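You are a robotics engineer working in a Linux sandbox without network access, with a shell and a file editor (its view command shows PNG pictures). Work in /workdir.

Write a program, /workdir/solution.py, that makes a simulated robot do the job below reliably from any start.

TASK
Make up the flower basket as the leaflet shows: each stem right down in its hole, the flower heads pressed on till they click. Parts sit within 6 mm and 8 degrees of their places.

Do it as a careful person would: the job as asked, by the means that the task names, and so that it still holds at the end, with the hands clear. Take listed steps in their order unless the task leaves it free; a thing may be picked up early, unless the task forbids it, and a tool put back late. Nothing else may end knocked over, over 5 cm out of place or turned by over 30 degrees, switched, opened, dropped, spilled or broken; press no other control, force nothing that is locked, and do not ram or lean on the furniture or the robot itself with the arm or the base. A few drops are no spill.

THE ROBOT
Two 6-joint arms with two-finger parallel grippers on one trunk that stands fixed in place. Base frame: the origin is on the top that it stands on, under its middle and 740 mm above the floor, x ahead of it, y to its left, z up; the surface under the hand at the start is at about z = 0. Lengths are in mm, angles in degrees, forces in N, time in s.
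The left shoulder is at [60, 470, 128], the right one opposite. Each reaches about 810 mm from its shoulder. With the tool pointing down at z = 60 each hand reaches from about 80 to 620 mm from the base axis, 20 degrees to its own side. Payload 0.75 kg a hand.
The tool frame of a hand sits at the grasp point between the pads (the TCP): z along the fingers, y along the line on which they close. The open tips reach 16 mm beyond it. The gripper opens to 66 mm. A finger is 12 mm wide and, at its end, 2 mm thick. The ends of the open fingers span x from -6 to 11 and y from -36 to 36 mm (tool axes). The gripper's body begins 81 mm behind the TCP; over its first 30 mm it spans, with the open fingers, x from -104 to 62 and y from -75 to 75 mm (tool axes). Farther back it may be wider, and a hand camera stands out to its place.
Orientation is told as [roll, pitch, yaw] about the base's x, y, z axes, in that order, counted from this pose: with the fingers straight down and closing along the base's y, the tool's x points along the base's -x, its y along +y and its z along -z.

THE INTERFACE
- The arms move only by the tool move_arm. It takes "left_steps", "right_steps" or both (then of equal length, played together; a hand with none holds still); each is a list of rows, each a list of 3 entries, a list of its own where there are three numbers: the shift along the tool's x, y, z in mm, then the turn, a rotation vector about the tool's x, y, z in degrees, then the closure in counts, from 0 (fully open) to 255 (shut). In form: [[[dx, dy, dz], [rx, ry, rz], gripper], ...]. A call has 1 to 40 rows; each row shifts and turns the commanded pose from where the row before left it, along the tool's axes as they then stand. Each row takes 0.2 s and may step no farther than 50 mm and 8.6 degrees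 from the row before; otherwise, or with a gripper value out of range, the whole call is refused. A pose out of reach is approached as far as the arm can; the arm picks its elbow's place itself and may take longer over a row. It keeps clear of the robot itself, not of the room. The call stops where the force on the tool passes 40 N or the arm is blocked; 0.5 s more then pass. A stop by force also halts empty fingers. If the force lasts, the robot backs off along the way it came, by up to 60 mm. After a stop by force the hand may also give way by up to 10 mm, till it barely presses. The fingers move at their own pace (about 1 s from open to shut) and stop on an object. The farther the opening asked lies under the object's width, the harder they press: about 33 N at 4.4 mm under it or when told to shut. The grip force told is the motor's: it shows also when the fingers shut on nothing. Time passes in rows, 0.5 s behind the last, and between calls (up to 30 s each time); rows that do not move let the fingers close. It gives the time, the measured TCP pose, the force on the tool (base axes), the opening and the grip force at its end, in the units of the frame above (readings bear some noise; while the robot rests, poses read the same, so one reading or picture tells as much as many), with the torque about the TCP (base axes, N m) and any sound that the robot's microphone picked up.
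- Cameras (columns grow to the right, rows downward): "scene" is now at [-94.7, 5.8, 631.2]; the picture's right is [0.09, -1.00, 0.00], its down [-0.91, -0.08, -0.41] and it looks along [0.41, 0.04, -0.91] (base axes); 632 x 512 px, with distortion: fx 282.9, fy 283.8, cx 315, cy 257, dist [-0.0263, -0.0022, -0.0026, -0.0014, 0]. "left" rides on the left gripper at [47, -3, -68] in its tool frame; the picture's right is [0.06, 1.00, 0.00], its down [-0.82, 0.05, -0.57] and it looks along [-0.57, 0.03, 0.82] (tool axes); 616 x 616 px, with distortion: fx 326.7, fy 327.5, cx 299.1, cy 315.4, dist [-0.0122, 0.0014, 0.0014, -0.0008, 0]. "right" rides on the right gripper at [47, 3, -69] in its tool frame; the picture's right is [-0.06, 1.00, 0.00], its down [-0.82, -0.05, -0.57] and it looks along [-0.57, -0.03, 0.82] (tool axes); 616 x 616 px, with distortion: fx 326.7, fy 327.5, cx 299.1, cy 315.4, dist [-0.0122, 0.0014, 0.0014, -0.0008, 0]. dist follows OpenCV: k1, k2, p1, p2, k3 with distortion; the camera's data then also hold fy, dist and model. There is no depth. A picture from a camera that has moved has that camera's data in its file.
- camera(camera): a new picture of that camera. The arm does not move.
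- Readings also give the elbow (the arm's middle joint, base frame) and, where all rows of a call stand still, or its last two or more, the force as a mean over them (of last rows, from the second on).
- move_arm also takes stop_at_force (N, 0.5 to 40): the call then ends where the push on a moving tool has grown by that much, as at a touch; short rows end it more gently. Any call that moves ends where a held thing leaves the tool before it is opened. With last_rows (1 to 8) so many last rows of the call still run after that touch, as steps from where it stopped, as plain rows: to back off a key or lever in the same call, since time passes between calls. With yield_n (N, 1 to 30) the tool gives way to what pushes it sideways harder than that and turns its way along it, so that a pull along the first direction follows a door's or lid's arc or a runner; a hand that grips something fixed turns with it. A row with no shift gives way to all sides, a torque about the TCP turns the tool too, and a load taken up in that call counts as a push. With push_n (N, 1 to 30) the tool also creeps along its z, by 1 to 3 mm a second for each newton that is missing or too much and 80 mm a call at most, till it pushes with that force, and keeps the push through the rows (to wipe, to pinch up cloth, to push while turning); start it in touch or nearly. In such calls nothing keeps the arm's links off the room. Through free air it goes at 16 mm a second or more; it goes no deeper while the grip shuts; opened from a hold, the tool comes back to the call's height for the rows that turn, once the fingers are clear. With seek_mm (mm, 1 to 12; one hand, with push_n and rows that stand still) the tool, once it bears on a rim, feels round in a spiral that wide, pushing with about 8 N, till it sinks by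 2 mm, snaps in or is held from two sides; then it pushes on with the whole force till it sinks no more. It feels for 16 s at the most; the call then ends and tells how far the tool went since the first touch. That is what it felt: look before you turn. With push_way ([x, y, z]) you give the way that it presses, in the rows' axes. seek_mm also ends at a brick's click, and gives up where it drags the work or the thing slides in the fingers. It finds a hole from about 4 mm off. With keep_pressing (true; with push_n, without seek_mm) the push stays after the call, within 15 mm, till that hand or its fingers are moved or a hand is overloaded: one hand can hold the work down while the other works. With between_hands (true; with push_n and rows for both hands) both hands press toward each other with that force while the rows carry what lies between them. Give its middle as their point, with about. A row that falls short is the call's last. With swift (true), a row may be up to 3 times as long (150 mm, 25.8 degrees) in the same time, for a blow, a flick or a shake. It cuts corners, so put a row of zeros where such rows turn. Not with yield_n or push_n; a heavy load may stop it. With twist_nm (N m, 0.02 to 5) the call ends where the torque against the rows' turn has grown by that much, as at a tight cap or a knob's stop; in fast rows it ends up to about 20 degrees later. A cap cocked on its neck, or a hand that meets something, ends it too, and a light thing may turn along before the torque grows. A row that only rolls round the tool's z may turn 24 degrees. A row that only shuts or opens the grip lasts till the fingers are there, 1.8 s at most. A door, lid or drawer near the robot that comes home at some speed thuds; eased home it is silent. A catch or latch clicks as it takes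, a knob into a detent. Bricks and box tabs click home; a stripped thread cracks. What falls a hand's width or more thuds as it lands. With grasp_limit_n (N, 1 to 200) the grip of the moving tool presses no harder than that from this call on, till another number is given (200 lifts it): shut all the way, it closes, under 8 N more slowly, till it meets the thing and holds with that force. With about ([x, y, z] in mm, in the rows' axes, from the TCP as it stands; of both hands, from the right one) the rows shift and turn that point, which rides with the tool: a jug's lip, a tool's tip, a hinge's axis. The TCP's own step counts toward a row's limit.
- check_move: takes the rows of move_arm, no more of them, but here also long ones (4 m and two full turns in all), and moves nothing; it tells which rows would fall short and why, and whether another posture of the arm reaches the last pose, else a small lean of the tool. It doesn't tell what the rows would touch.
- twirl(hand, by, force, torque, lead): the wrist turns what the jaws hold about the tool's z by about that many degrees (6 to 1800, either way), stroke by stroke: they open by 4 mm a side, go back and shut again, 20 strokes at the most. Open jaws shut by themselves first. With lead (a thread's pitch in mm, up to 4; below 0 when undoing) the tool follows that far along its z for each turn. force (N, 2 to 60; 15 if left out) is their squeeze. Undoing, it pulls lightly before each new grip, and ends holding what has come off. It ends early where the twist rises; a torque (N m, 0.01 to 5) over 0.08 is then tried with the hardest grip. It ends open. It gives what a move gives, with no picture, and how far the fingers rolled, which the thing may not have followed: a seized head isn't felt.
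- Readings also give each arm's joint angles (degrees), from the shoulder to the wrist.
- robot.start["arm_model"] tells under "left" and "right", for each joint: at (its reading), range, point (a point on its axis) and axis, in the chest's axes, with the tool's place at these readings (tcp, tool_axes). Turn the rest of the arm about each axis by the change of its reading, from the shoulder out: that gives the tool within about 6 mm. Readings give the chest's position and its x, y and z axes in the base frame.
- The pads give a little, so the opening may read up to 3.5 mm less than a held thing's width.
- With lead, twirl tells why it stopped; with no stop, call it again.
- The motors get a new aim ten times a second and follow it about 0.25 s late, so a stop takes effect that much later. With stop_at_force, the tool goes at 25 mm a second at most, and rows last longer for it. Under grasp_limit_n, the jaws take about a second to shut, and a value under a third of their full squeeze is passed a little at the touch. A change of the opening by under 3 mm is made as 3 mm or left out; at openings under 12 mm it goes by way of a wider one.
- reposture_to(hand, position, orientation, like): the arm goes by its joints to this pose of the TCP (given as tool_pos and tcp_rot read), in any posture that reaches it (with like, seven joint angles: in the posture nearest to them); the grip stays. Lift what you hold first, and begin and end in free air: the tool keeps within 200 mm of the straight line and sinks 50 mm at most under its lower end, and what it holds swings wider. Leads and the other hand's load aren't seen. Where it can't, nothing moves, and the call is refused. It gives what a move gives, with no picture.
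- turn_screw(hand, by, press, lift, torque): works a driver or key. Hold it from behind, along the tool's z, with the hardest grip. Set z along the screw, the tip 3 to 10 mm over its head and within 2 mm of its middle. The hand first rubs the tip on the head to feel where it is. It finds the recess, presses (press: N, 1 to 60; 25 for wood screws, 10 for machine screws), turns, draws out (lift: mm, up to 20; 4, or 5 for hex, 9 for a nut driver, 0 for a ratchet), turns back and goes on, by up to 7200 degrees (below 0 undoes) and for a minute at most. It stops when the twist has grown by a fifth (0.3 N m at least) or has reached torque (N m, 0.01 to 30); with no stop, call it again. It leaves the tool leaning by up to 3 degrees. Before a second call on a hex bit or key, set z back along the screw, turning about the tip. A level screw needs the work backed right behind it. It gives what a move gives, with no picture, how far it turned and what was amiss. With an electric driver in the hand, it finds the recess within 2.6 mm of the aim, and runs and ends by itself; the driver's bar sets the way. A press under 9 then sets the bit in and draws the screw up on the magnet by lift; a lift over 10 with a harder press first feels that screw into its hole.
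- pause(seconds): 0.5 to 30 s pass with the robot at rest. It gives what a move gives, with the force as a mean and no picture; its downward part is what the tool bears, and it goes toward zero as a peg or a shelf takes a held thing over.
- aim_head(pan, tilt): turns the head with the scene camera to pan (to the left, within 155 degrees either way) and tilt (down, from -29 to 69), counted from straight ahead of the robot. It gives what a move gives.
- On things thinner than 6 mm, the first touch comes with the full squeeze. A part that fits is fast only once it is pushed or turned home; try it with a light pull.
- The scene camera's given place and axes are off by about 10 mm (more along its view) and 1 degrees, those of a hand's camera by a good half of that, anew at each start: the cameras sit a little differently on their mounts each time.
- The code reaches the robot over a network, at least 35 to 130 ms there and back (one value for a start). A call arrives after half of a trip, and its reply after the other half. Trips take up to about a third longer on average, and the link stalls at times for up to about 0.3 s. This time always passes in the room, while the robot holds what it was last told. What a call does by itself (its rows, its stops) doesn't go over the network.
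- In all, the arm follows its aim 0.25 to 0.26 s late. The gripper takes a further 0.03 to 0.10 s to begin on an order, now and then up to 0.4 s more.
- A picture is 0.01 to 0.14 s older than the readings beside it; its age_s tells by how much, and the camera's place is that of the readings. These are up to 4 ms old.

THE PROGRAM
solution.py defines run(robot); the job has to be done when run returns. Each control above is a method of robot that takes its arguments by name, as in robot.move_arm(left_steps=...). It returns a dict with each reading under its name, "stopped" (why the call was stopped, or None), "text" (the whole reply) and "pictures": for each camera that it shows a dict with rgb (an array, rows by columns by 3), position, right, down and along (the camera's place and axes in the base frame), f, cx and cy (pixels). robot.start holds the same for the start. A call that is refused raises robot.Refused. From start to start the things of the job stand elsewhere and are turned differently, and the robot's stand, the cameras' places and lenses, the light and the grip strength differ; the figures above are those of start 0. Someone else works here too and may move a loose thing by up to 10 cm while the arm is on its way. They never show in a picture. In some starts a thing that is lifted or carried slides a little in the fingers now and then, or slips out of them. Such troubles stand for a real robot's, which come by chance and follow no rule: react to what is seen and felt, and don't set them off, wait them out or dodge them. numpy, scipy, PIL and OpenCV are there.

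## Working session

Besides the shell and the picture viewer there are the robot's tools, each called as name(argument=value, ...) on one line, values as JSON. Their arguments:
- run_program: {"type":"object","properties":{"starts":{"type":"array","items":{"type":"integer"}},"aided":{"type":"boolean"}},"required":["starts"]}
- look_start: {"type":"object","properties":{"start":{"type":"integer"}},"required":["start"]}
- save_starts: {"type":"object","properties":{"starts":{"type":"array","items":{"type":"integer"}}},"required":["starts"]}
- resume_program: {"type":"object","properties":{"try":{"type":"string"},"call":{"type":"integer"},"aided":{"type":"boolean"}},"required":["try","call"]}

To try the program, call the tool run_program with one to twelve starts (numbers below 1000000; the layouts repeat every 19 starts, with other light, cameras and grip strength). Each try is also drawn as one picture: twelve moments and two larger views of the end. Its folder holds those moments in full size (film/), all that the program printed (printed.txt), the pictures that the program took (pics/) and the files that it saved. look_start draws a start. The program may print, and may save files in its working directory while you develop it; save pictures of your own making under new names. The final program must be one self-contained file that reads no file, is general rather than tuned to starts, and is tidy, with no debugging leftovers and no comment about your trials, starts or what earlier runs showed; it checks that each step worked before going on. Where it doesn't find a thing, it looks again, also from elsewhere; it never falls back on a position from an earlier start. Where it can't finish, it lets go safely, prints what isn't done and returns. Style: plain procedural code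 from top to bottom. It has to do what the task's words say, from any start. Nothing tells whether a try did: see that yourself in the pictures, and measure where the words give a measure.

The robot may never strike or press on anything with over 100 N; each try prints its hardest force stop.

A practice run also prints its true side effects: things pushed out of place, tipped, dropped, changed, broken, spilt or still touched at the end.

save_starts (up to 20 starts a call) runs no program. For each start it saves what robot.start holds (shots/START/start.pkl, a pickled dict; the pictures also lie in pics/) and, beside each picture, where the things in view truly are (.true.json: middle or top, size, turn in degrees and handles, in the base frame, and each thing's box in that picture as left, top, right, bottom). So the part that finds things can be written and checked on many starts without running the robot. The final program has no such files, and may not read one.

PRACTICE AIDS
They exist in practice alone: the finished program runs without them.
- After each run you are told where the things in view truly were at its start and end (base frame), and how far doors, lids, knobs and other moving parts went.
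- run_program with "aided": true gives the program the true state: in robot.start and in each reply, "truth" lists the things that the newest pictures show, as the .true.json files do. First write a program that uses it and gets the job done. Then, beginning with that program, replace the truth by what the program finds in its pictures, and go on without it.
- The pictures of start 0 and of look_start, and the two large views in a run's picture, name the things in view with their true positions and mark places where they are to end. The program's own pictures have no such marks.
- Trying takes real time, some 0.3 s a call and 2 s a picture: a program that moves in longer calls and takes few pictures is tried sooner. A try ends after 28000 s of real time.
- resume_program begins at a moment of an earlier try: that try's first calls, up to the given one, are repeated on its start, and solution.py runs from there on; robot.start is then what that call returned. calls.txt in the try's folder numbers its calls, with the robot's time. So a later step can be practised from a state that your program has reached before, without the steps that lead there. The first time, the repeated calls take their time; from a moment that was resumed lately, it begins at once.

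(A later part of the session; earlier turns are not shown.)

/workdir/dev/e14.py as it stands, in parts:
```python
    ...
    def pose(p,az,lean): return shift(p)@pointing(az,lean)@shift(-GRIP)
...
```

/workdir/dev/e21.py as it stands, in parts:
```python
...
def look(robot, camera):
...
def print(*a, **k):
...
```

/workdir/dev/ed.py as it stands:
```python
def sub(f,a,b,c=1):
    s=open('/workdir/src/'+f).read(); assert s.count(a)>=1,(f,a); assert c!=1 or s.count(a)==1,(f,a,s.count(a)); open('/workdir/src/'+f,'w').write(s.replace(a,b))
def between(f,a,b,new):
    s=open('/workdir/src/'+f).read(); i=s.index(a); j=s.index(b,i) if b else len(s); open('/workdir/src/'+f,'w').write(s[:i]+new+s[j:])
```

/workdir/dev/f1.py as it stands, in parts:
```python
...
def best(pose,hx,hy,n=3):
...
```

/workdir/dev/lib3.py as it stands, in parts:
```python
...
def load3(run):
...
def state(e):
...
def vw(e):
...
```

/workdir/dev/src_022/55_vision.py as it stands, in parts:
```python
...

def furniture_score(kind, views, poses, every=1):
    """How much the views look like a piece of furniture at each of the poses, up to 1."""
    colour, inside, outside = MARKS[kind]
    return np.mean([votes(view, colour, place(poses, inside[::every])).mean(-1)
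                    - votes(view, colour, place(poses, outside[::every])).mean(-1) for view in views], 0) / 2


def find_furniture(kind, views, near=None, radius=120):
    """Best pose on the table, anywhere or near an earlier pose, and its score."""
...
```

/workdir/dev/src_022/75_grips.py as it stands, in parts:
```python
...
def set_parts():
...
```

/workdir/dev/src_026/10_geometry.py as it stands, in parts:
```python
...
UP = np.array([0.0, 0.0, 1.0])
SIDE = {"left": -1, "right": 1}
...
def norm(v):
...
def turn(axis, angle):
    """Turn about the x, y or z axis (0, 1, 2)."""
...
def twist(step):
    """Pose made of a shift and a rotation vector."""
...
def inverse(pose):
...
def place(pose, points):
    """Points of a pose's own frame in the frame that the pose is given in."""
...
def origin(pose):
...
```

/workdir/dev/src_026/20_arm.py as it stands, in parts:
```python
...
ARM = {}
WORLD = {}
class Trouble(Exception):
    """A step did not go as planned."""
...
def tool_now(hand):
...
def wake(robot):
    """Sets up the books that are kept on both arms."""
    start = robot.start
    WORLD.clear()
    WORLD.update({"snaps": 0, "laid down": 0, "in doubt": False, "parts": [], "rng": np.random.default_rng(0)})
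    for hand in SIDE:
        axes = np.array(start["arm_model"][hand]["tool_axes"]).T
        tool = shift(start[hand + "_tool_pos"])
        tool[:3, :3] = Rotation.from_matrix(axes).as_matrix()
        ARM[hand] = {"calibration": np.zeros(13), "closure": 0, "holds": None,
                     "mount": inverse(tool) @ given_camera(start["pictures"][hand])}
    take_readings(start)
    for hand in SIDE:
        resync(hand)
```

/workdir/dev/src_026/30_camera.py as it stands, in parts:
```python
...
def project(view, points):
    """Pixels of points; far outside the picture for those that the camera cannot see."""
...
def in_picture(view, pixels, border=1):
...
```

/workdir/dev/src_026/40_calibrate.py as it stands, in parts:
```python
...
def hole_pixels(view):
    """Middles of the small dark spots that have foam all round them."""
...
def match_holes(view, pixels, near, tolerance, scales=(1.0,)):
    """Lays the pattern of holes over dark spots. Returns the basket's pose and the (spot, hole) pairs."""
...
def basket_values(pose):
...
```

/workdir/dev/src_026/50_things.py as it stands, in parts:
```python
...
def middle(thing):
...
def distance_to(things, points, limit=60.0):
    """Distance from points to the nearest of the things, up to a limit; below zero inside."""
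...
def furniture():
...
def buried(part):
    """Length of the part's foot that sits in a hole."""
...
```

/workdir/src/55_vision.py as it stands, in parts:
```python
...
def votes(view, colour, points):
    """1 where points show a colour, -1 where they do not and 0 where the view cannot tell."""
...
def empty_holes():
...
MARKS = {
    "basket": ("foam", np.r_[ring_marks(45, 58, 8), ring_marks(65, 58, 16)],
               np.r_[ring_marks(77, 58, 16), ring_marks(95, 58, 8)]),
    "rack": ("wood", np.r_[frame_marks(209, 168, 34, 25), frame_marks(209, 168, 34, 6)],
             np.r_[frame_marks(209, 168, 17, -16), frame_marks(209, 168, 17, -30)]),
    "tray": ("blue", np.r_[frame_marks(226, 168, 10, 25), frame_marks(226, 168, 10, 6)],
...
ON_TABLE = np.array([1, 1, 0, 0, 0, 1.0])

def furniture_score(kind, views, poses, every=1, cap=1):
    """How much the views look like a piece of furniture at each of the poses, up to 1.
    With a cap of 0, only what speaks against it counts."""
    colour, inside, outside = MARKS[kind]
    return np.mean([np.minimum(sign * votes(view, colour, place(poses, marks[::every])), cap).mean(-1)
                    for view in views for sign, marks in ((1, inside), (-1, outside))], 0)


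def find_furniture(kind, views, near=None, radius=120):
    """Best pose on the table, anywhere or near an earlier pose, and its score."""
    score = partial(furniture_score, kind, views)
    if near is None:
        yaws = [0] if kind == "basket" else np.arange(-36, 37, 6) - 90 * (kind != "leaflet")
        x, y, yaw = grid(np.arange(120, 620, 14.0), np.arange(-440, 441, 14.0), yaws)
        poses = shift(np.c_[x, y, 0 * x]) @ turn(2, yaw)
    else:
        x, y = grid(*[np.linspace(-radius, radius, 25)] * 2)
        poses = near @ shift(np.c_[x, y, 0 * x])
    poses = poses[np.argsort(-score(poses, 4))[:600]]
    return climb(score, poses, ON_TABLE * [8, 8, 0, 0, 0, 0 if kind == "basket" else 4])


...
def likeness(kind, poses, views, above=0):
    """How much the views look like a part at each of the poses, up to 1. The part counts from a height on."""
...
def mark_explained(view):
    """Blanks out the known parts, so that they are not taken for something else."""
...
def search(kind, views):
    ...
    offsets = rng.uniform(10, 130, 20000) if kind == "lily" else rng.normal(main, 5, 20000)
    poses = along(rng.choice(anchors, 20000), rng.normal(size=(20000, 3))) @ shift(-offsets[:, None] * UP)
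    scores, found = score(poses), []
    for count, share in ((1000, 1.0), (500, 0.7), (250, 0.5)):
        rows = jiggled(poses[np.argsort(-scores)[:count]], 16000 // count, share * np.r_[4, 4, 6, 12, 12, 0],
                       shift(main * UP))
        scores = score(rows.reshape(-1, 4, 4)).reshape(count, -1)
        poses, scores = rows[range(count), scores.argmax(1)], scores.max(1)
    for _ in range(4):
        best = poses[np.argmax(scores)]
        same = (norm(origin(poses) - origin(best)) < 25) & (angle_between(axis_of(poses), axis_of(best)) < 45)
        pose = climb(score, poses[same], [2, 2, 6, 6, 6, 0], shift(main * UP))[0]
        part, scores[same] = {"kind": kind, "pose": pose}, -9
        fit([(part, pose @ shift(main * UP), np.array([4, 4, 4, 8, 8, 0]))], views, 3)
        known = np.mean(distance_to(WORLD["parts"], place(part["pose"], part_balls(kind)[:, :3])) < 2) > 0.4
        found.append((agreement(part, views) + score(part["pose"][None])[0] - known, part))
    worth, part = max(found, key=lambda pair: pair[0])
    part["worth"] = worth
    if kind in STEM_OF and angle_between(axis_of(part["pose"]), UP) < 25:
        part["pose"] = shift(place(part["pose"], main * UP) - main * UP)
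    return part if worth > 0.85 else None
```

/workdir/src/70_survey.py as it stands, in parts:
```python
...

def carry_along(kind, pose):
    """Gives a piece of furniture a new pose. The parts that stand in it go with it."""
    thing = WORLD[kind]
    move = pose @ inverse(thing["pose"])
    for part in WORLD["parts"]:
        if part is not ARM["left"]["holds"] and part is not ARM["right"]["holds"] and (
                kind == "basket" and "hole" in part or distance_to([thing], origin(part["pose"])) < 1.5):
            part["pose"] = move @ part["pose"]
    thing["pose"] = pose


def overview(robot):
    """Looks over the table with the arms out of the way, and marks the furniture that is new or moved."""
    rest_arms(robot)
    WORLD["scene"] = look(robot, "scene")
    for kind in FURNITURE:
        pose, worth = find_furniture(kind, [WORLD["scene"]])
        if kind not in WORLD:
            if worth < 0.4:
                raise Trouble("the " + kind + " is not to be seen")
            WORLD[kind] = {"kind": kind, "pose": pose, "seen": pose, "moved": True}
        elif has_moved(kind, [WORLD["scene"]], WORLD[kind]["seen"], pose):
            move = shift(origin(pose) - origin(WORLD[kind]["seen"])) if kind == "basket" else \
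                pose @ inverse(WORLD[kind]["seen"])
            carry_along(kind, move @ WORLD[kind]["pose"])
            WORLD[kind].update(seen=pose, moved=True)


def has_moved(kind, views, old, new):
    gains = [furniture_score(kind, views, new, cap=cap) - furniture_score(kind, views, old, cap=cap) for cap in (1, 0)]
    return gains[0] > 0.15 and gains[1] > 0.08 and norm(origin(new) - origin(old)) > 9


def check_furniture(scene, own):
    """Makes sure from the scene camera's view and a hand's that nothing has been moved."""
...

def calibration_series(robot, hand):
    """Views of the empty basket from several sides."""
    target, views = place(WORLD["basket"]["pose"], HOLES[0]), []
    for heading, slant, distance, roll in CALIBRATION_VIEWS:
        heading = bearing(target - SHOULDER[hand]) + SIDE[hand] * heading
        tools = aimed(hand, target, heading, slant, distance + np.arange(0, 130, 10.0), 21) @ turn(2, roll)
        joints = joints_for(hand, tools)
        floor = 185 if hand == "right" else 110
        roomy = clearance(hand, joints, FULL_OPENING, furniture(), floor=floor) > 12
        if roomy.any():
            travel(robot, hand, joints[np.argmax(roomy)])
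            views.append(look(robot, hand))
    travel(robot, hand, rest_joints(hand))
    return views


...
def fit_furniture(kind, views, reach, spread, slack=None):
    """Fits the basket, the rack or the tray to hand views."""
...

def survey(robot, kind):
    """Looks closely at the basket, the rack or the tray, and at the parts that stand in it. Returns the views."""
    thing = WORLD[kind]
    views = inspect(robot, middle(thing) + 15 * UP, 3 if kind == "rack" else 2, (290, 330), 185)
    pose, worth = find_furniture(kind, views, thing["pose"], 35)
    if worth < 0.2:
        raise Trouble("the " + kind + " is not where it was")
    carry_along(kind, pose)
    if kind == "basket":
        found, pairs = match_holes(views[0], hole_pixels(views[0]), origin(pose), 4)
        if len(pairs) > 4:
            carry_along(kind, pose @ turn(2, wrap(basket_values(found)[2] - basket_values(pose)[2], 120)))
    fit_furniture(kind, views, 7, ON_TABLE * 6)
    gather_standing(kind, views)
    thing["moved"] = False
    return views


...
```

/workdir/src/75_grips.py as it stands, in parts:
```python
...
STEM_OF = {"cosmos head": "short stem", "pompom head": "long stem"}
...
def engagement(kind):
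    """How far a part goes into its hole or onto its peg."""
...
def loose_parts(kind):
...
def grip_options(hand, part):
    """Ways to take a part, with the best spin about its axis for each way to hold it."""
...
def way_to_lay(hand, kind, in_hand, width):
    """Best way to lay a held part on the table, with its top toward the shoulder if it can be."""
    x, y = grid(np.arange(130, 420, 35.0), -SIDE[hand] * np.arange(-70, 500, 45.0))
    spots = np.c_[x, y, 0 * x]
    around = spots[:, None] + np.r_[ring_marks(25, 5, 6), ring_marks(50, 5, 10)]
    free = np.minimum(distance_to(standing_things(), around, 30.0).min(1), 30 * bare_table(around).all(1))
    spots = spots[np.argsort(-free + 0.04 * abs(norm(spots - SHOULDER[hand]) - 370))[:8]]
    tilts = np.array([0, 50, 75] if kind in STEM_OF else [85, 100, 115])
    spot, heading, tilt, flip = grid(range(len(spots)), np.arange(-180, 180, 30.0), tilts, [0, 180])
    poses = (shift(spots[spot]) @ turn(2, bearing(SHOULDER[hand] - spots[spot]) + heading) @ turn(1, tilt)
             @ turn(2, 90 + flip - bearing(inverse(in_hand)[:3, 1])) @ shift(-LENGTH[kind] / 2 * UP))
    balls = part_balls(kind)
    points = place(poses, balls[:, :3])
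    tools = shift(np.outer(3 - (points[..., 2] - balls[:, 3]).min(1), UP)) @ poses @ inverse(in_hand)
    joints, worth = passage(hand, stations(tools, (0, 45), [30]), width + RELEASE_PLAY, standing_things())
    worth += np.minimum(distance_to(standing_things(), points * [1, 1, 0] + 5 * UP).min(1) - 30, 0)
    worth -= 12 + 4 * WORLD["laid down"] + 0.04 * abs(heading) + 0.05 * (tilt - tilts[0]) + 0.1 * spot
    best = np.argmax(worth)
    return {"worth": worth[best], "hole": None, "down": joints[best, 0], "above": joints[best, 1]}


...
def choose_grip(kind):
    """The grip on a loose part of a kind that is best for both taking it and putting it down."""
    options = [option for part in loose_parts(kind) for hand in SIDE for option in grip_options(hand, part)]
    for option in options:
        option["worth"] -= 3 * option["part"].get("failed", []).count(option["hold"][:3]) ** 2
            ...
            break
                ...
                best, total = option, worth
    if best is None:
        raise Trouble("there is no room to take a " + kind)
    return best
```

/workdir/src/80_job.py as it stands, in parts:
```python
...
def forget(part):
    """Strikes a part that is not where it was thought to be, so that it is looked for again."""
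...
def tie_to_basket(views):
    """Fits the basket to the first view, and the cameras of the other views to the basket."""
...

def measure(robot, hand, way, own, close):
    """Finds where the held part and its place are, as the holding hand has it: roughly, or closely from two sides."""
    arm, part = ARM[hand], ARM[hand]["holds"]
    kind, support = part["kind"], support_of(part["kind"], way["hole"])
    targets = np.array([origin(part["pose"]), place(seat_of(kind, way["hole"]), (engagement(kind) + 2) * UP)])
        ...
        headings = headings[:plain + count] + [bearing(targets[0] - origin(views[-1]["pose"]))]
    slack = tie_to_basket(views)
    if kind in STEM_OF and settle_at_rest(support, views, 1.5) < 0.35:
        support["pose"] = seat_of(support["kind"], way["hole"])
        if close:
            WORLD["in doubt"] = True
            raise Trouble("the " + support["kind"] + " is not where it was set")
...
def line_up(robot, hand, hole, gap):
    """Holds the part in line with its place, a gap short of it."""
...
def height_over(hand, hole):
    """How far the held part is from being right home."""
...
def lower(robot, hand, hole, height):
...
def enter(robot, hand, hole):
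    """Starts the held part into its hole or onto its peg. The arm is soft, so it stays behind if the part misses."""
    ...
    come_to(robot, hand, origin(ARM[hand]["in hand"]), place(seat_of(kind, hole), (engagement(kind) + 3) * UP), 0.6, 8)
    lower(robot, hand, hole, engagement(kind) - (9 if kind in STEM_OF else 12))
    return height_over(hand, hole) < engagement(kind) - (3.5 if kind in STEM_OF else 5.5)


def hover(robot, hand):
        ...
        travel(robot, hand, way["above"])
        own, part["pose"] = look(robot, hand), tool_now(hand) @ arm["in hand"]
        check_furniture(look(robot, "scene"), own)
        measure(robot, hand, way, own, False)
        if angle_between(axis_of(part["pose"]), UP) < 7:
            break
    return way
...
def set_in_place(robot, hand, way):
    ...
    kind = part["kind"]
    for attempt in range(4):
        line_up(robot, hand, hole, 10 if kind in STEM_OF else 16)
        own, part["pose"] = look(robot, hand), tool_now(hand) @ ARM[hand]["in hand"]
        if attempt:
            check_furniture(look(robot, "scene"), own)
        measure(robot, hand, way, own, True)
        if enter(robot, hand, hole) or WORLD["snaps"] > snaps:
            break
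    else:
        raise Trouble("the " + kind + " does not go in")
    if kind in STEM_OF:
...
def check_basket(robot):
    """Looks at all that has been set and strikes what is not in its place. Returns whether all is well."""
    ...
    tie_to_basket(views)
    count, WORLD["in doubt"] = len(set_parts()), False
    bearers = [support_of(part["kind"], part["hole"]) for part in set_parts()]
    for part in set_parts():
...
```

View /tmp/a.png

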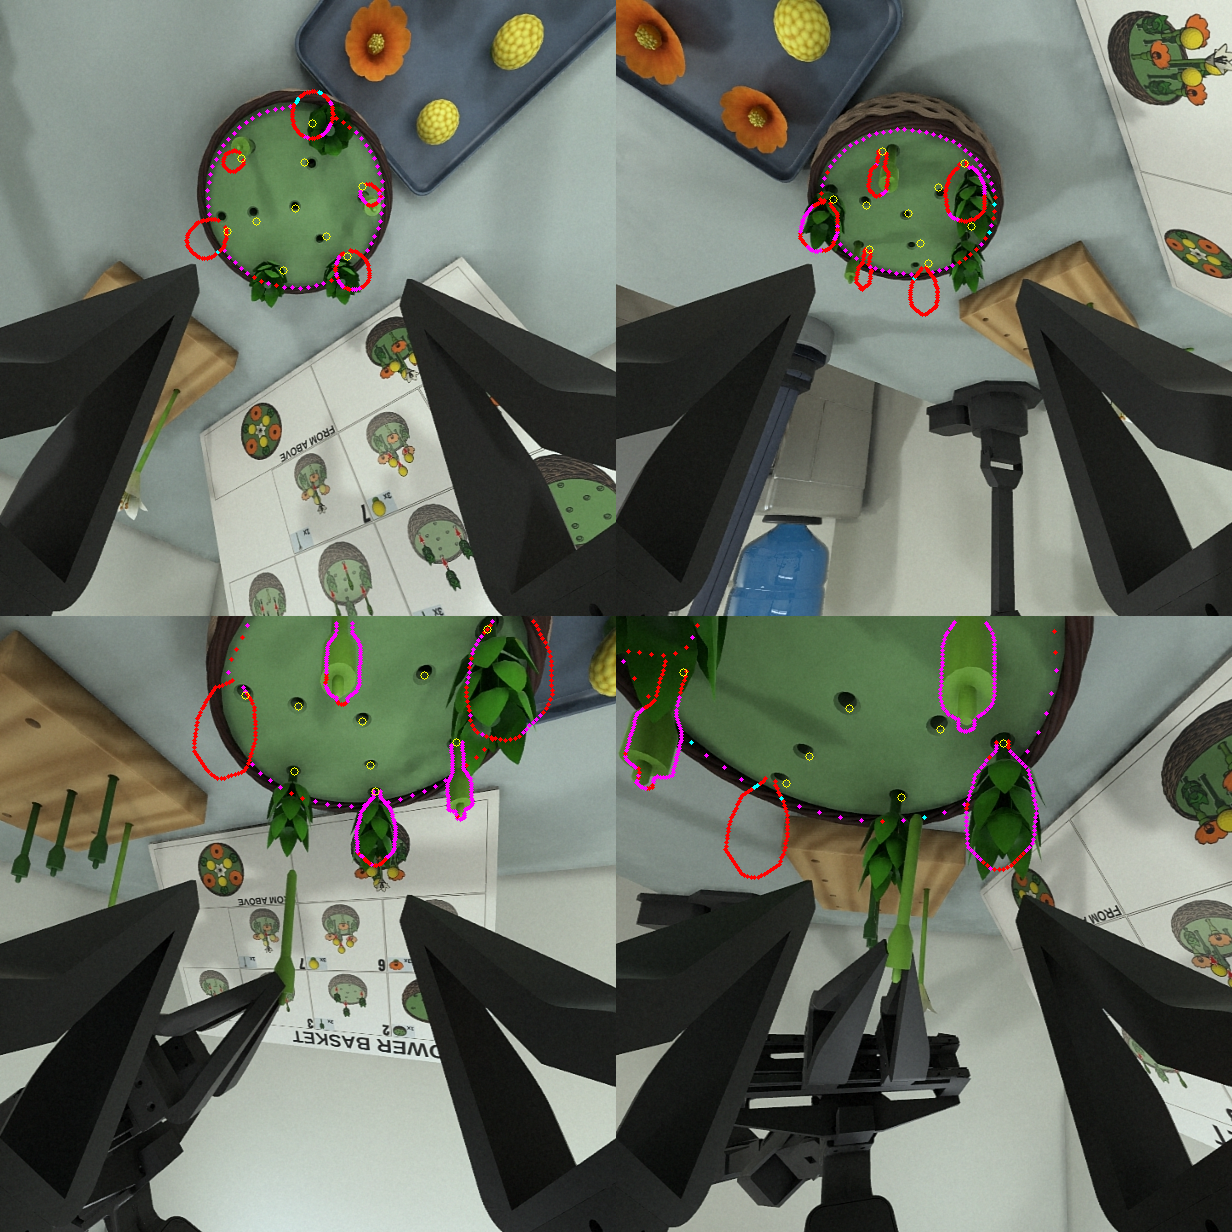

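```bash
cd /workdir && grep -n "" runs/028_start75/notes.txt | sed -n '/DROP cosmos/,$p' | cut -c1-175 | head -120
```

```text
176:[466 t612] DROP cosmos head share 1.0 [321.11  60.23 174.02]
177:[468 t615] #### Trouble: the arm stopped on its way: the held thing left the tool
178:[468 t615] > take_stock 
179:[472 t619] > seek cosmos head
180:[479 t629] settle 0.13 cosmos head [320.    60.76 109.96] tilt 0.3 true-est [ 26.   -29.76 -36.96] tilt 65 z [43.0, 102.0] 
181:[479 t629] search cosmos head [344.37  30.17  73.14] tilt 66.3 worth 1.38 true-est [ 1.63  0.83 -0.14] tilt 65 z [43.0, 102.0] 
182:[485 t638] search cosmos head [344.59  30.4   73.39] tilt 66.4 worth 1.47 true-est [ 1.41  0.6  -0.39] tilt 65 z [43.0, 102.0] cpu 2.5
183:[485 t638] choose_grip == cosmos head [236.65 185.69  16.58] tilt 0.0 hold ['left', 18.0, 10.0, 9.0] worth 6.7 open 66 lean 10 
184:[489 t645] settle 0.92 cosmos head [237.32 185.27  16.67] tilt 0.1 true-est [1.68 0.73 0.33] tilt 0 z [4.0, 29.0] 
185:[494 t654] pick_up width 31.4 
186:[499 t659] settle 0.77 short stem [321.59  65.1   64.98] tilt 0.8 true-est [ 1.41  0.9  -2.98] tilt 1 z [22.0, 101.0] 
187:[499 t659] settle 0.80 cosmos head [322.27  58.53 160.25] tilt 0.8 true-est [ 0.73  1.47 -0.25] tilt 0 z [147.0, 173.0] 
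188:[499 t659] measure foot in seat [-6.56  1.28 51.77] tilt 0.6 in hand [ 4.15 -0.25 24.69] basket [283.36  23.73  -0.03] width 31.4 
189:[499 t659] hover hole 6 worth 8.2 q [ 54.14  23.54  77.65   8.78  74.14 -63.06] 
190:[507 t668] settle 0.61 short stem [322.17  64.87  63.91] tilt 0.5 true-est [ 0.83  1.13 -1.91] tilt 1 z [22.0, 101.0] 
191:[507 t668] settle 0.92 cosmos head [321.66  66.71 124.96] tilt 0.5 true-est [0.34 1.29 0.04] tilt 1 z [112.0, 138.0] 
192:[507 t668] measure foot in seat [ 1.69  0.6  18.55] tilt 1.1 in hand [ 4.36 -0.64 24.25] basket [283.63  23.76  -0.1 ] width 42.4 
193:[509 t671] come_to miss [-0.02 -0.31  0.42] 
194:[510 t673] lower to -2.0: [-1.47  0.69  0.46] F [ 3.  -3.   8.6] 
195:[510 t673] DROP-like: no press
196:[511 t674] relax load 0.0 snaps 1 
197:[515 t677] settle 0.87 cosmos head [322.58  62.7  107.96] tilt 0.3 true-est [0.42 1.3  0.04] tilt 0 z [95.0, 120.0] 
198:[515 t677] > press_home 
199:[519 t682] settle 0.89 cosmos head [321.27  63.18 108.02] tilt 0.3 true-est [ 1.73  0.82 -0.02] tilt 0 z [95.0, 120.0] 
200:[522 t686] come_to miss [-0.13  0.66 -0.39] 
201:!! 525 heard: snap
202:[526 t692] relax load 6.0 snaps 2 
203:[527 t694] choose_grip == cosmos head [344.59  30.4   73.39] tilt 66.4 hold ['left', 18.0, 30.0, 12.5] worth -42.7 open 55 lean 55 
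204:[530 t698] settle 0.80 cosmos head [344.1   33.42  73.33] tilt 66.1 true-est [ 1.9  -2.42 -1.33] tilt 64 z [43.0, 102.0] 
205:[537 t714] pick_up width 30.7 
206:!! 539 heard: pop, thud, thud
207:!! 539 stopped in row 32 (left hand): the held thing left the tool; the commanded pose is now the measured one
208:[539 t723] #### Trouble: the arm stopped on its way: stopped in row 32 (left hand): the held thing left the tool; the commanded pose is now the measured one
209:[539 t723] > take_stock 
210:!! 540 heard: thud, thud
211:[542 t726] > survey basket
212:[548 t734] > seek cosmos head
213:[555 t743] search cosmos head [146.7   59.82 102.43] tilt 0.0 worth 1.29 true-est [5.3  2.18 4.57] tilt 0 z [94.0, 119.0] cpu 1.6
214:[562 t752] search cosmos head [149.29  61.56 106.77] tilt 0.0 worth 1.29 true-est [2.71 0.44 0.23] tilt 0 z [94.0, 119.0] 
215:[568 t761] search cosmos head [148.86  62.35 105.78] tilt 0.0 worth 1.35 true-est [ 3.14 -0.35  1.22] tilt 0 z [94.0, 119.0] cpu 2.4
216:[568 t761] choose_grip == cosmos head [148.86  62.35 105.78] tilt 0.0 hold ['left', 18.0, 20.0, 9.0] worth 1.2 open 66 lean 20 
217:[571 t766] settle 0.88 cosmos head [148.63  62.11 105.85] tilt 0.1 true-est [ 3.37 -0.11  1.15] tilt 0 z [94.0, 119.0] 
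218:[576 t775] pick_up width 42.6 
219:[576 t775] > lay_down 
220:[580 t782] relax load 0 snaps 2 
221:[582 t785] > take_stock 
222:[584 t787] > seek cosmos head
223:[591 t797] search cosmos head [297.16  69.91  20.74] tilt 81.0 worth 1.63 true-est [ 1.84  1.09 -0.74] tilt 78 z [-13.0, 54.0] 
224:[591 t797] choose_grip == cosmos head [297.16  69.91  20.74] tilt 81.0 hold ['left', 18.0, 60.0, 12.5] worth 4.4 open 66 lean 21 
225:[594 t803] settle 0.83 cosmos head [297.32  69.23  20.75] tilt 80.6 true-est [ 1.68  1.77 -0.75] tilt 78 z [-13.0, 54.0] 
226:!! 602 stopped in row 7 (left hand): the held thing left the tool; the commanded pose is now the measured one
227:[602 t816] #### Trouble: the arm stopped: stopped in row 7 (left hand): the held thing left the tool; the commanded pose is now the measured one
228:[602 t816] > take_stock 
229:[605 t818] > seek cosmos head
230:[612 t829] search cosmos head [299.3   65.15  21.22] tilt 78.7 worth 1.68 true-est [ 1.7   0.85 -1.22] tilt 78 z [-13.0, 54.0] 
231:[612 t829] choose_grip == cosmos head [299.3   65.15  21.22] tilt 78.7 hold ['left', 18.0, 60.0, 12.5] worth 4.4 open 66 lean 19 
232:[615 t834] settle 0.82 cosmos head [299.91  64.37  21.2 ] tilt 78.7 true-est [ 1.09  1.63 -1.2 ] tilt 78 z [-13.0, 54.0] 
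233:[623 t847] pick_up width 43.1 
234:[629 t852] settle 0.29 short stem [78.12 19.85 65.82] tilt 0.3 true-est [  3.88 -24.85  -3.82] tilt 2 z [22.0, 101.0] 
235:[629 t852] settle 0.82 cosmos head [ 75.8   20.15 158.82] tilt 0.7 true-est [1.2  1.85 0.18] tilt 1 z [146.0, 172.0] 
236:[629 t852] measure foot in seat [ 1.11  2.62 52.44] tilt 0.5 in hand [15.66 -0.01 19.6 ] basket [134.17   6.27   0.02] width 43.1 
237:[629 t852] hover hole 4 worth -0.3 q [  65.5    11.59  116.62   75.26   56.67 -118.17] 
238:[633 t856] settle 0.48 short stem [76.19 19.71 61.73] tilt 0.3 true-est [  5.81 -24.71   0.27] tilt 1 z [22.0, 101.0] 
239:[633 t856] settle 0.81 cosmos head [ 78.3   16.79 138.83] tilt 1.4 true-est [0.7  0.21 0.17] tilt 1 z [126.0, 152.0] 
240:[633 t856] measure foot in seat [-3.4  -1.98 32.24] tilt 0.9 in hand [16.49 -0.64 17.96] basket [134.24   6.32   0.01] width 43.1 
241:[634 t857] come_to miss [  0.54   6.64 -22.29] 
242:!! 635 stopped in row 11 (left hand): the force on the tool passed its limit at 40 N (the readings are from after the stop); the commanded pose is now the measured one
243:[635 t860] #### Trouble: the arm stopped: stopped in row 11 (left hand): the force on the tool passed its limit at 40 N (the readings are from after the stop); the command
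244:[635 t860] > take_stock 
245:[640 t867] > lay_down 
246:[643 t874] relax load 0 snaps 2 
247:[645 t877] > take_stock 
248:[647 t880] > seek cosmos head
249:[654 t889] search cosmos head [411.94 426.67  20.87] tilt 80.8 worth 1.60 true-est [ 2.06  0.33 -0.87] tilt 78 z [-13.0, 54.0] 
250:[654 t889] choose_grip == cosmos head [411.94 426.67  20.87] tilt 80.8 hold ['left', 18.0, 50.0, 9.0] worth 6.0 open 66 lean 33 
251:[657 t894] settle 0.85 cosmos head [410.9  426.44  20.9 ] tilt 80.5 true-est [ 3.1   0.56 -0.9 ] tilt 78 z [-13.0, 54.0] 
252:[662 t904] pick_up width 43.5 
253:[668 t910] settle 0.57 short stem [73.87 18.56 61.78] tilt 0.6 true-est [  9.13 -15.56   0.22] tilt 2 z [22.0, 101.0] 
254:[668 t910] settle 0.81 cosmos head [ 75.37  21.43 159.81] tilt 0.4 true-est [1.63 1.57 0.19] tilt 2 z [147.0, 174.0] 
255:[668 t910] measure foot in seat [ 2.23 -3.36 54.27] tilt 0.6 in hand [16.3  -0.75 18.43] basket [134.2    6.34   0.01] width 43.5 
256:[668 t910] hover hole 4 worth 2.7 q [  69.41    9.81  113.46   62.38   51.53 -104.65] 
257:[672 t913] settle 0.56 short stem [72.89 20.52 61.39] tilt 1.3 true-est [ 10.11 -17.52   0.61] tilt 2 z [22.0, 101.0] 
258:[672 t913] settle 0.81 cosmos head [ 71.21  15.08 138.8 ] tilt 3.9 true-est [0.79 0.92 0.2 ] tilt 2 z [125.0, 153.0] 
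259:[672 t913] measure foot in seat [-5.57  1.3  32.35] tilt 3.3 in hand [17.2  -1.32 16.58] basket [134.19   6.34   0.  ] width 43.5 
260:[673 t915] come_to miss [  3.01   5.88 -22.02] 
261:!! 674 stopped in row 11 (left hand): the force on the tool passed its limit at 40 N (the readings are from after the stop); the commanded pose is now the measured one
262:[674 t918] #### Trouble: the arm stopped: stopped in row 11 (left hand): the force on the tool passed its limit at 40 N (the readings are from after the stop); the command
263:[674 t918] > take_stock 
264:[679 t926] > lay_down 
265:[683 t938] relax load 0 snaps 2 
266:[685 t942] > take_stock 
267:[688 t946] > seek cosmos head
268:[695 t955] search cosmos head [407.08 431.91  21.34] tilt 79.3 worth 1.65 true-est [ 2.92  0.09 -1.34] tilt 78 z [-13.0, 54.0] 
269:[695 t955] choose_grip == cosmos head [407.08 431.91  21.34] tilt 79.3 hold ['left', 18.0, 50.0, 9.0] worth 7.3 open 66 lean 31 
270:[698 t960] settle 0.84 cosmos head [408.   431.74  21.39] tilt 79.0 true-est [ 2.    0.26 -1.39] tilt 78 z [-13.0, 54.0] 
271:[703 t969] pick_up width 43.5 
272:[710 t976] settle 0.62 short stem [73.06 19.19 61.51] tilt 0.9 true-est [  9.94 -16.19   0.49] tilt 2 z [22.0, 101.0] 
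273:[710 t976] settle 0.81 cosmos head [ 72.28  22.4  159.48] tilt 1.6 true-est [0.72 1.6  0.52] tilt 2 z [147.0, 173.0] 
274:[710 t976] measure foot in seat [ 2.66 -1.41 53.56] tilt 1.7 in hand [17.58 -0.14 18.9 ] basket [134.2    6.35   0.  ] width 43.5 
275:[710 t976] hover hole 4 worth 0.1 q [  70.3     9.08  114.33   62.79   50.19 -105.16] 
276:[714 t980] settle 0.39 short stem [74.38 18.94 61.44] tilt 0.5 true-est [  8.62 -15.94   0.56] tilt 2 z [22.0, 101.0] 
277:[714 t980] settle 0.78 cosmos head [ 69.21  15.76 138.93] tilt 4.8 true-est [0.79 1.24 0.07] tilt 3 z [125.0, 153.0] 
278:[714 t980] measure foot in seat [-1.55  4.38 32.64] tilt 3.6 in hand [18.52 -0.64 16.62] basket [134.18   6.37   0.01] width 43.5 
279:[715 t981] come_to miss [  5.33   6.54 -21.87] 
280:[716 t984] lower to -2.0: [-16.64   8.61  27.27] F [-3.2  0.2 39.9] 
281:[721 t987] settle 0.53 short stem [76.64 19.08 61.28] tilt 0.1 true-est [  6.36 -16.08   0.72] tilt 2 z [22.0, 101.0] 
282:[721 t987] settle 0.81 cosmos head [ 74.66  16.69 138.99] tilt 4.4 true-est [0.34 1.31 0.01] tilt 7 z [124.0, 154.0] 
283:[721 t987] measure foot in seat [-1.44  4.15 33.58] tilt 4.5 in hand [16.59 -2.57 11.74] basket [134.16   6.38   0.01] width 42.8 
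284:[722 t989] come_to miss [  7.25   5.64 -22.19] 
285:!! 723 stopped in row 11 (left hand): the force on the tool passed its limit at 58 N (the readings are from after the stop); the commanded pose is now the measured one
286:[723 t992] #### Trouble: the arm stopped: stopped in row 11 (left hand): the force on the tool passed its limit at 58 N (the readings are from after the stop); the command
287:[723 t992] > take_stock 
288:[728 t1000] > survey basket
289:[733 t1005] > lay_down 
290:[736 t1012] relax load 0 snaps 2 
291:[738 t1016] > take_stock 
292:[741 t1020] > seek cosmos head
293:[755 t1038] search cosmos head [190.   -72.14  12.89] tilt 162.7 worth 1.74 true-est [1.   2.14 0.11] tilt 180 z [0.0, 25.0] 
294:[755 t1038] choose_grip == cosmos head [190.   -72.14  12.89] tilt 162.7 hold ['right', 4.5, 130.0, 9.0] worth -12.5 open 26.2 lean 33 
295:[760 t1048] settle 0.79 cosmos head [188.58 -69.62  12.97] tilt 162.8 true-est [ 2.42 -0.38  0.03] tilt 180 z [0.0, 25.0] 
```

```bash
cd /workdir && cp -r src dev/src_028 && cat > /tmp/ed1.py <<'E'
exec(open('/workdir/dev/ed.py').read())
between('55_vision.py','def furniture_score','def find_furniture','''def furniture_score(kind, views, poses, every=1):
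    """How much the views look like a piece of furniture at each of the poses, up to 1."""
    colour, inside, outside = MARKS[kind]
    return np.mean([sign * votes(view, colour, place(poses, marks[::every])).mean(-1)
                    for view in views for sign, marks in ((1, inside), (-1, outside))], 0)


''')
between('70_survey.py','def carry_along','def overview','''def rests_on(kind, part):
    """Whether a part stands or lies on a piece of furniture."""
    return distance_to([WORLD[kind]], middle(part) * [1, 1, 0] + 2 * UP) < 0


def carry_along(kind, pose):
    """Gives a piece of furniture a new pose. The parts that rest on it go with it."""
    move = pose @ inverse(WORLD[kind]["pose"])
    for part in WORLD["parts"]:
        if rests_on(kind, part) and all(part is not arm["holds"] for arm in ARM.values()):
            part["pose"] = move @ part["pose"]
    WORLD[kind]["pose"] = pose


''')
sub('70_survey.py','''        elif has_moved(kind, [WORLD["scene"]], WORLD[kind]["seen"], pose):''','''        elif has_moved(kind, [WORLD["scene"]], pose):''')
between('70_survey.py','def has_moved','def calibration_series','''def has_moved(kind, views, pose, doubt=1):
    """Whether the views, taken together, speak for a pose rather than the one that the thing was last seen in."""
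    seen = WORLD[kind]["seen"]
    gain = len(views) * (furniture_score(kind, views, pose) - furniture_score(kind, views, seen))
    return gain > 0.2 * doubt and norm(origin(pose) - origin(seen)) > 15


def notice_basket_moved(views, doubt):
    views = [mark_explained(dict(view)) for view in views]
    if has_moved("basket", views, find_furniture("basket", views, WORLD["basket"]["seen"])[0], doubt):
        WORLD["basket"]["moved"] = True
        raise Trouble("the basket has been moved")


''')
sub('80_job.py','''def measure(robot, hand, way, own, close):
    """Finds where the held part and its place are, as the holding hand has it: roughly, or closely from two sides."""
    arm, part = ARM[hand], ARM[hand]["holds"]
''','''def measure(robot, hand, way, close):
    """Finds where the held part and its place are, as the holding hand has it: roughly, or closely from two sides."""
    arm, part = ARM[hand], ARM[hand]["holds"]
    own, scene, part["pose"] = look(robot, hand), look(robot, "scene"), tool_now(hand) @ arm["in hand"]
    notice_basket_moved([scene, own], arm["tries"])
''')
sub('80_job.py','''    slack = tie_to_basket(views)
    if kind in STEM_OF and''','''    notice_basket_moved([scene] + views[:2], arm["tries"])
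    slack = tie_to_basket(views)
    if kind in STEM_OF and''')
sub('80_job.py','''        own, part["pose"] = look(robot, hand), tool_now(hand) @ arm["in hand"]
        check_furniture(look(robot, "scene"), own)
        measure(robot, hand, way, own, False)
''','''        measure(robot, hand, way, False)
''')
sub('80_job.py','''    for attempt in range(4):
        line_up(robot, hand, hole, 10 if kind in STEM_OF else 16)
        own, part["pose"] = look(robot, hand), tool_now(hand) @ ARM[hand]["in hand"]
        if attempt:
            check_furniture(look(robot, "scene"), own)
        measure(robot, hand, way, own, True)
        if enter(robot, hand, hole) or WORLD["snaps"] > snaps:
            break
    else:
''','''    for _ in range(4):
        line_up(robot, hand, hole, 10 if kind in STEM_OF else 16)
        measure(robot, hand, way, True)
        if enter(robot, hand, hole) or WORLD["snaps"] > snaps:
            break
    else:
        WORLD["basket"]["moved"] = True
''')
sub('80_job.py','''    lower(robot, hand, hole, engagement(kind) - (9''','''    if height_over(hand, hole) > engagement(kind) + 12:
        WORLD["basket"]["moved"] = True
        raise Trouble("something is in the way of the " + kind)
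    lower(robot, hand, hole, engagement(kind) - (9''')
sub('80_job.py','''    overview(robot)
    for kind in ("basket", "tray", "rack"):
        if WORLD[kind]["moved"]:
            survey(robot, kind)
    if WORLD["in doubt"]:
        check_basket(robot)
''','''    overview(robot)
    disturbed = WORLD["basket"]["moved"]
    for kind in ("basket", "tray", "rack"):
        if WORLD[kind]["moved"]:
            survey(robot, kind)
    if disturbed and set_parts():
        check_basket(robot)
''')
sub('80_job.py','''WORLD["in doubt"] = True''','''WORLD["basket"]["moved"] = True''',2)
sub('80_job.py','''    count, WORLD["in doubt"] = len(set_parts()), False
''','''    count = len(set_parts())
''')
sub('20_arm.py',''' "in doubt": False,''','')
sub('75_grips.py','''    options = [option for part in loose_parts(kind) for hand in SIDE for option in grip_options(hand, part)]
''','''    parts = [part for part in loose_parts(kind) if rests_on("basket", part)] or loose_parts(kind)
    options = [option for part in parts for hand in SIDE for option in grip_options(hand, part)]
''')
sub('75_grips.py','''    """The grip on a loose part of a kind that is best for both taking it and putting it down."""''','''    """The grip on a loose part of a kind that is best for both taking it and putting it down.
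    A part that lies in the basket comes first, while there is still room to get at it."""''')
sub('75_grips.py','''    if best is None:
        raise''','''    if best is None:
        for part in parts:
            forget(part)
        raise''')
sub('75_grips.py','''    tilts = np.array([0, 50, 75] if kind in STEM_OF else [85, 100, 115])''','''    tilts = np.array([0, 50, 75] if kind in STEM_OF else [85, 100, 115, 60, 30])''')
sub('75_grips.py','''0.04 * abs(heading) + 0.05 * (tilt - tilts[0]) + 0.1 * spot''','''0.04 * abs(heading) + 0.1 * spot
    worth -= np.maximum(0.05 * (tilt - tilts[0]), 0.4 * (tilts[0] - tilt))''')
E
python /tmp/ed1.py && grep -n "in doubt\|check_furniture\|cap" src/*.py; python /tmp/t1.py 2>&1 | tail -5
```

```text
027_start39 610 [('basket', array([ 275.53,   -6.07, -117.15])), ('rack', array([ 262.19, -285.02, -106.65])), ('tray', array([261.63, 227.88, -94.04])), ('leaflet', array([474.43, -20.11,   0.08]))]
[ 268.63 -157.59    3.17] [ 0.91 -0.41  0.12] None
[('foam-filled basket', [273.0, -9.0, 31.0]), ('lily', [323.0, -144.0, 12.0])]
98 [(('right', 155, np.int64(80), np.float64(9.0)), np.float64(4.0)), (('right', 155, np.int64(50), np.float64(12.5)), np.float64(3.3)), (('right', 155, np.int64(80), np.float64(9.0)), np.float64(3.3)), (('right', 155, np.int64(70), np.float64(9.0)), np.float64(3.1)), (('right', 155, np.int64(60), np.float64(9.0)), np.float64(3.0)), (('right', 155, np.int64(90), np.float64(9.0)), np.float64(2.9))]
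('right', 155, np.int64(50), np.float64(12.5)) 3.302982391984316
```

```bash
cd /workdir && sed -i 's/\["moved"\]/["in doubt"]/g; s/"moved": True/"in doubt": True/; s/WORLD\[kind\].update(seen=pose, moved=True)/WORLD[kind].update({"seen": pose, "in doubt": True})/' src/*.py && cat > /tmp/ed2.py <<'E'
exec(open('/workdir/dev/ed.py').read())
between('70_survey.py','''        found, pairs = match_holes(views[0]''','''    fit_furniture(kind, views, 7''','''        carry_along(kind, best_turned_basket(views))
''')
sub('70_survey.py','''def survey(robot, kind):''','''def best_turned_basket(views):
    """The basket's pose, turned so that its empty holes and the parts in it match the views best."""
    pose = WORLD["basket"]["pose"]
    poses = pose @ turn(2, np.arange(-60, 60, 2.0))
    score = sum(likeness(part["kind"], poses @ inverse(pose) @ part["pose"], views, buried(part))
                for part in set_parts())
    for view in views:
        gaps = norm(project(view, place(poses, empty_holes()))[:, :, None] - hole_pixels(view))
        score = score + (1 - gaps.min(-1, initial=9) / 9).sum(1) / len(views)
    return poses[np.argmax(score)]


def survey(robot, kind):''')
E
python /tmp/ed2.py; grep -n "moved" src/*.py; cat > /tmp/t4.py <<'E'
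exec(open('/workdir/dev/lib3.py').read())
rng=np.random.default_rng(0)
for r in sorted(glob.glob('/workdir/runs/02[678]_*')):
    L=load3(r.split('/')[-1]); ns=sorted(L)
    G=[]
    for i,n in enumerate(ns[:-2]):
        e=L[n]
        if e['stack'][-1]=='inspect' and L[ns[i-1]]['stack'][-1]!='inspect' and ('check_basket' in e['stack'][-3:] or 'survey' in e['stack'][-3:] and 'take_stock' in e['stack']):
            state(L[ns[min(i+3,len(ns)-1)]]); V=[vw(L[m]) for m in ns[i:i+2]]
            b=WORLD['basket']['pose']
            if not in_picture(V[0],project(V[0],origin(b)),100): continue
            errs=[]
            for k in range(3):
                carry_along('basket',b@twist(np.r_[rng.normal(0,8,2),0,0,0,rng.uniform(-45,45)]))
                pose,worth=find_furniture('basket',V,WORLD['basket']['pose'],35); carry_along('basket',pose)
                carry_along('basket',best_turned_basket(V)); fit_furniture('basket',V,7,ON_TABLE*6)
                errs.append(basket_values(inverse(b)@WORLD['basket']['pose']))
            print(r[-11:],n,len(set_parts()),round(float(worth),2),np.abs(errs).max(0).round(1))
E
python /tmp/t4.py
```

```text
src/55_vision.py:164:    slack: for each view the spread of its camera's pose; those cameras are moved too.
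src/55_vision.py:181:                    for moved, sign in [(index, 1)] + [(seen, -1)] * bool(slack):
src/55_vision.py:182:                        frame = movers[moved][1]
src/55_vision.py:183:                        spin = np.radians(np.cross(points - place(frame, values[6 * moved:6 * moved + 3]), pull))
src/55_vision.py:184:                        rows[:, 6 * moved:6 * moved + 6] = sign * np.c_[pull @ frame[:3, :3], spin @ frame[:3, :3]]
src/55_vision.py:193:        for (mover, frame, _), start, moved in zip(movers, starts, values.reshape(-1, 6)):
src/55_vision.py:194:            mover["pose"] = frame @ twist(moved) @ inverse(frame) @ start
src/55_vision.py:340:        moved = norm(place(poses, main) - place(start, main)) / max(spread[:3])
src/55_vision.py:342:        return likeness(kind, poses, views, above) - 0.02 * (moved**2 + bent**2)
src/70_survey.py:30:    """Looks over the table with the arms out of the way, and marks the furniture that is new or moved."""
src/70_survey.py:39:        elif has_moved(kind, [WORLD["scene"]], pose):
src/70_survey.py:46:def has_moved(kind, views, pose, doubt=1):
src/70_survey.py:53:def notice_basket_moved(views, doubt):
src/70_survey.py:55:    if has_moved("basket", views, find_furniture("basket", views, WORLD["basket"]["seen"])[0], doubt):
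src/70_survey.py:57:        raise Trouble("the basket has been moved")
src/70_survey.py:238:        raise Trouble("something has been moved")
src/80_job.py:159:    notice_basket_moved([scene, own], arm["tries"])
src/80_job.py:168:    notice_basket_moved([scene] + views[:2], arm["tries"])
src/80_job.py:330:    """Frees the hands, and finds again what has been moved, dropped or laid down."""
026_start20 597 16 0.58 [1.9 3.1 4. ]
026_start22 602 16 0.43 [1.9 2.3 6.6]
026_start23 651 16 0.45 [3.3 0.3 4.5]
026_start25 608 16 0.53 [3.5 1.9 7.1]
026_start29 572 16 0.42 [3.4 0.7 2. ]
026_start30 509 13 0.56 [0.  0.  1.8]
026_start30 527 13 0.61 [0.  0.  2.5]
026_start30 626 16 0.39 [1.7 2.8 0.5]
026_start31 583 16 0.47 [4.  1.4 9.2]
026_start33 633 16 0.43 [1.1 3.  4.7]
026_start36 646 16 0.44 [1.7 1.4 1.7]
026_start37 645 16 0.42 [1.7 1.8 2.8]
026_start40 593 16 0.46 [0.9 0.8 1.7]
026_start46 635 16 0.53 [5.5 2.8 3.3]
027_start38 725 16 0.55 [1.5 1.9 5.1]
027_start39 663 16 0.47 [2.8 2.6 4.7]
027_start45 246 5 0.82 [0. 0. 0.]
027_start45 739 16 0.45 [1.5 1.1 7.6]
027_start47 764 16 0.56 [2.6 2.7 5.2]
027_start48 704 16 0.45 [2.5 1.5 4.6]
027_start50 731 16 0.44 [3.  2.  3.6]
027_start51 680 16 0.45 [1.5 1.4 1.7]
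027_start53 707 16 0.41 [2.8 0.9 7.6]
027_start54 697 16 0.4 [1.7 2.6 2.6]
028_start41 149 2 0.91 [0. 0. 0.]
028_start41 292 5 0.79 [0. 0. 0.]
028_start41 360 5 0.84 [0. 0. 0.]
028_start41 396 5 0.85 [0. 0. 0.]
028_start41 428 5 0.83 [0. 0. 0.]
028_start43 336 7 0.76 [0. 0. 0.]
028_start43 474 8 0.82 [0.  0.  0.1]
028_start43 962 16 0.47 [3.9 3.6 0.5]
028_start45 274 6 0.82 [0. 0. 0.]
028_start45 393 9 0.69 [0.  0.  4.2]
028_start45 685 16 0.41 [1.6 2.7 9.9]
028_start47 338 8 0.23 [10.2  2.9 75.6]
028_start47 375 8 0.79 [0. 0. 0.]
028_start47 704 16 0.54 [1.8 2.3 7.2]
028_start57 102 1 0.96 [0. 0. 0.]
028_start57 732 16 0.47 [1.2 0.5 3.8]
028_start58 93 1 0.5 [2.1 3.6 0.4]
028_start58 489 12 0.56 [2.9 1.8 6.5]
028_start59 662 16 0.54 [1.5 3.7 2.3]
028_start61 325 5 0.81 [0.  0.1 0.2]
028_start61 798 16 0.52 [1.7 0.9 2.5]
028_start63 89 0 0.32 [2.  2.  2.2]
028_start63 725 16 0.5 [0.8 0.4 0.6]
028_start66 101 1 0.97 [0. 0. 0.]
028_start66 750 16 0.44 [1.7 4.7 1.6]
028_start71 145 1 0.26 [0.8 0.3 0.3]
028_start71 757 16 0.48 [1.  1.8 3.8]
028_start75 252 4 0.83 [0. 0. 0.]
028_start75 545 11 0.7 [ 0.   0.  90.9]
028_start75 730 11 0.76 [0.  0.  2.9]
028_start75 812 11 0.75 [0.  0.  3.8]
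```

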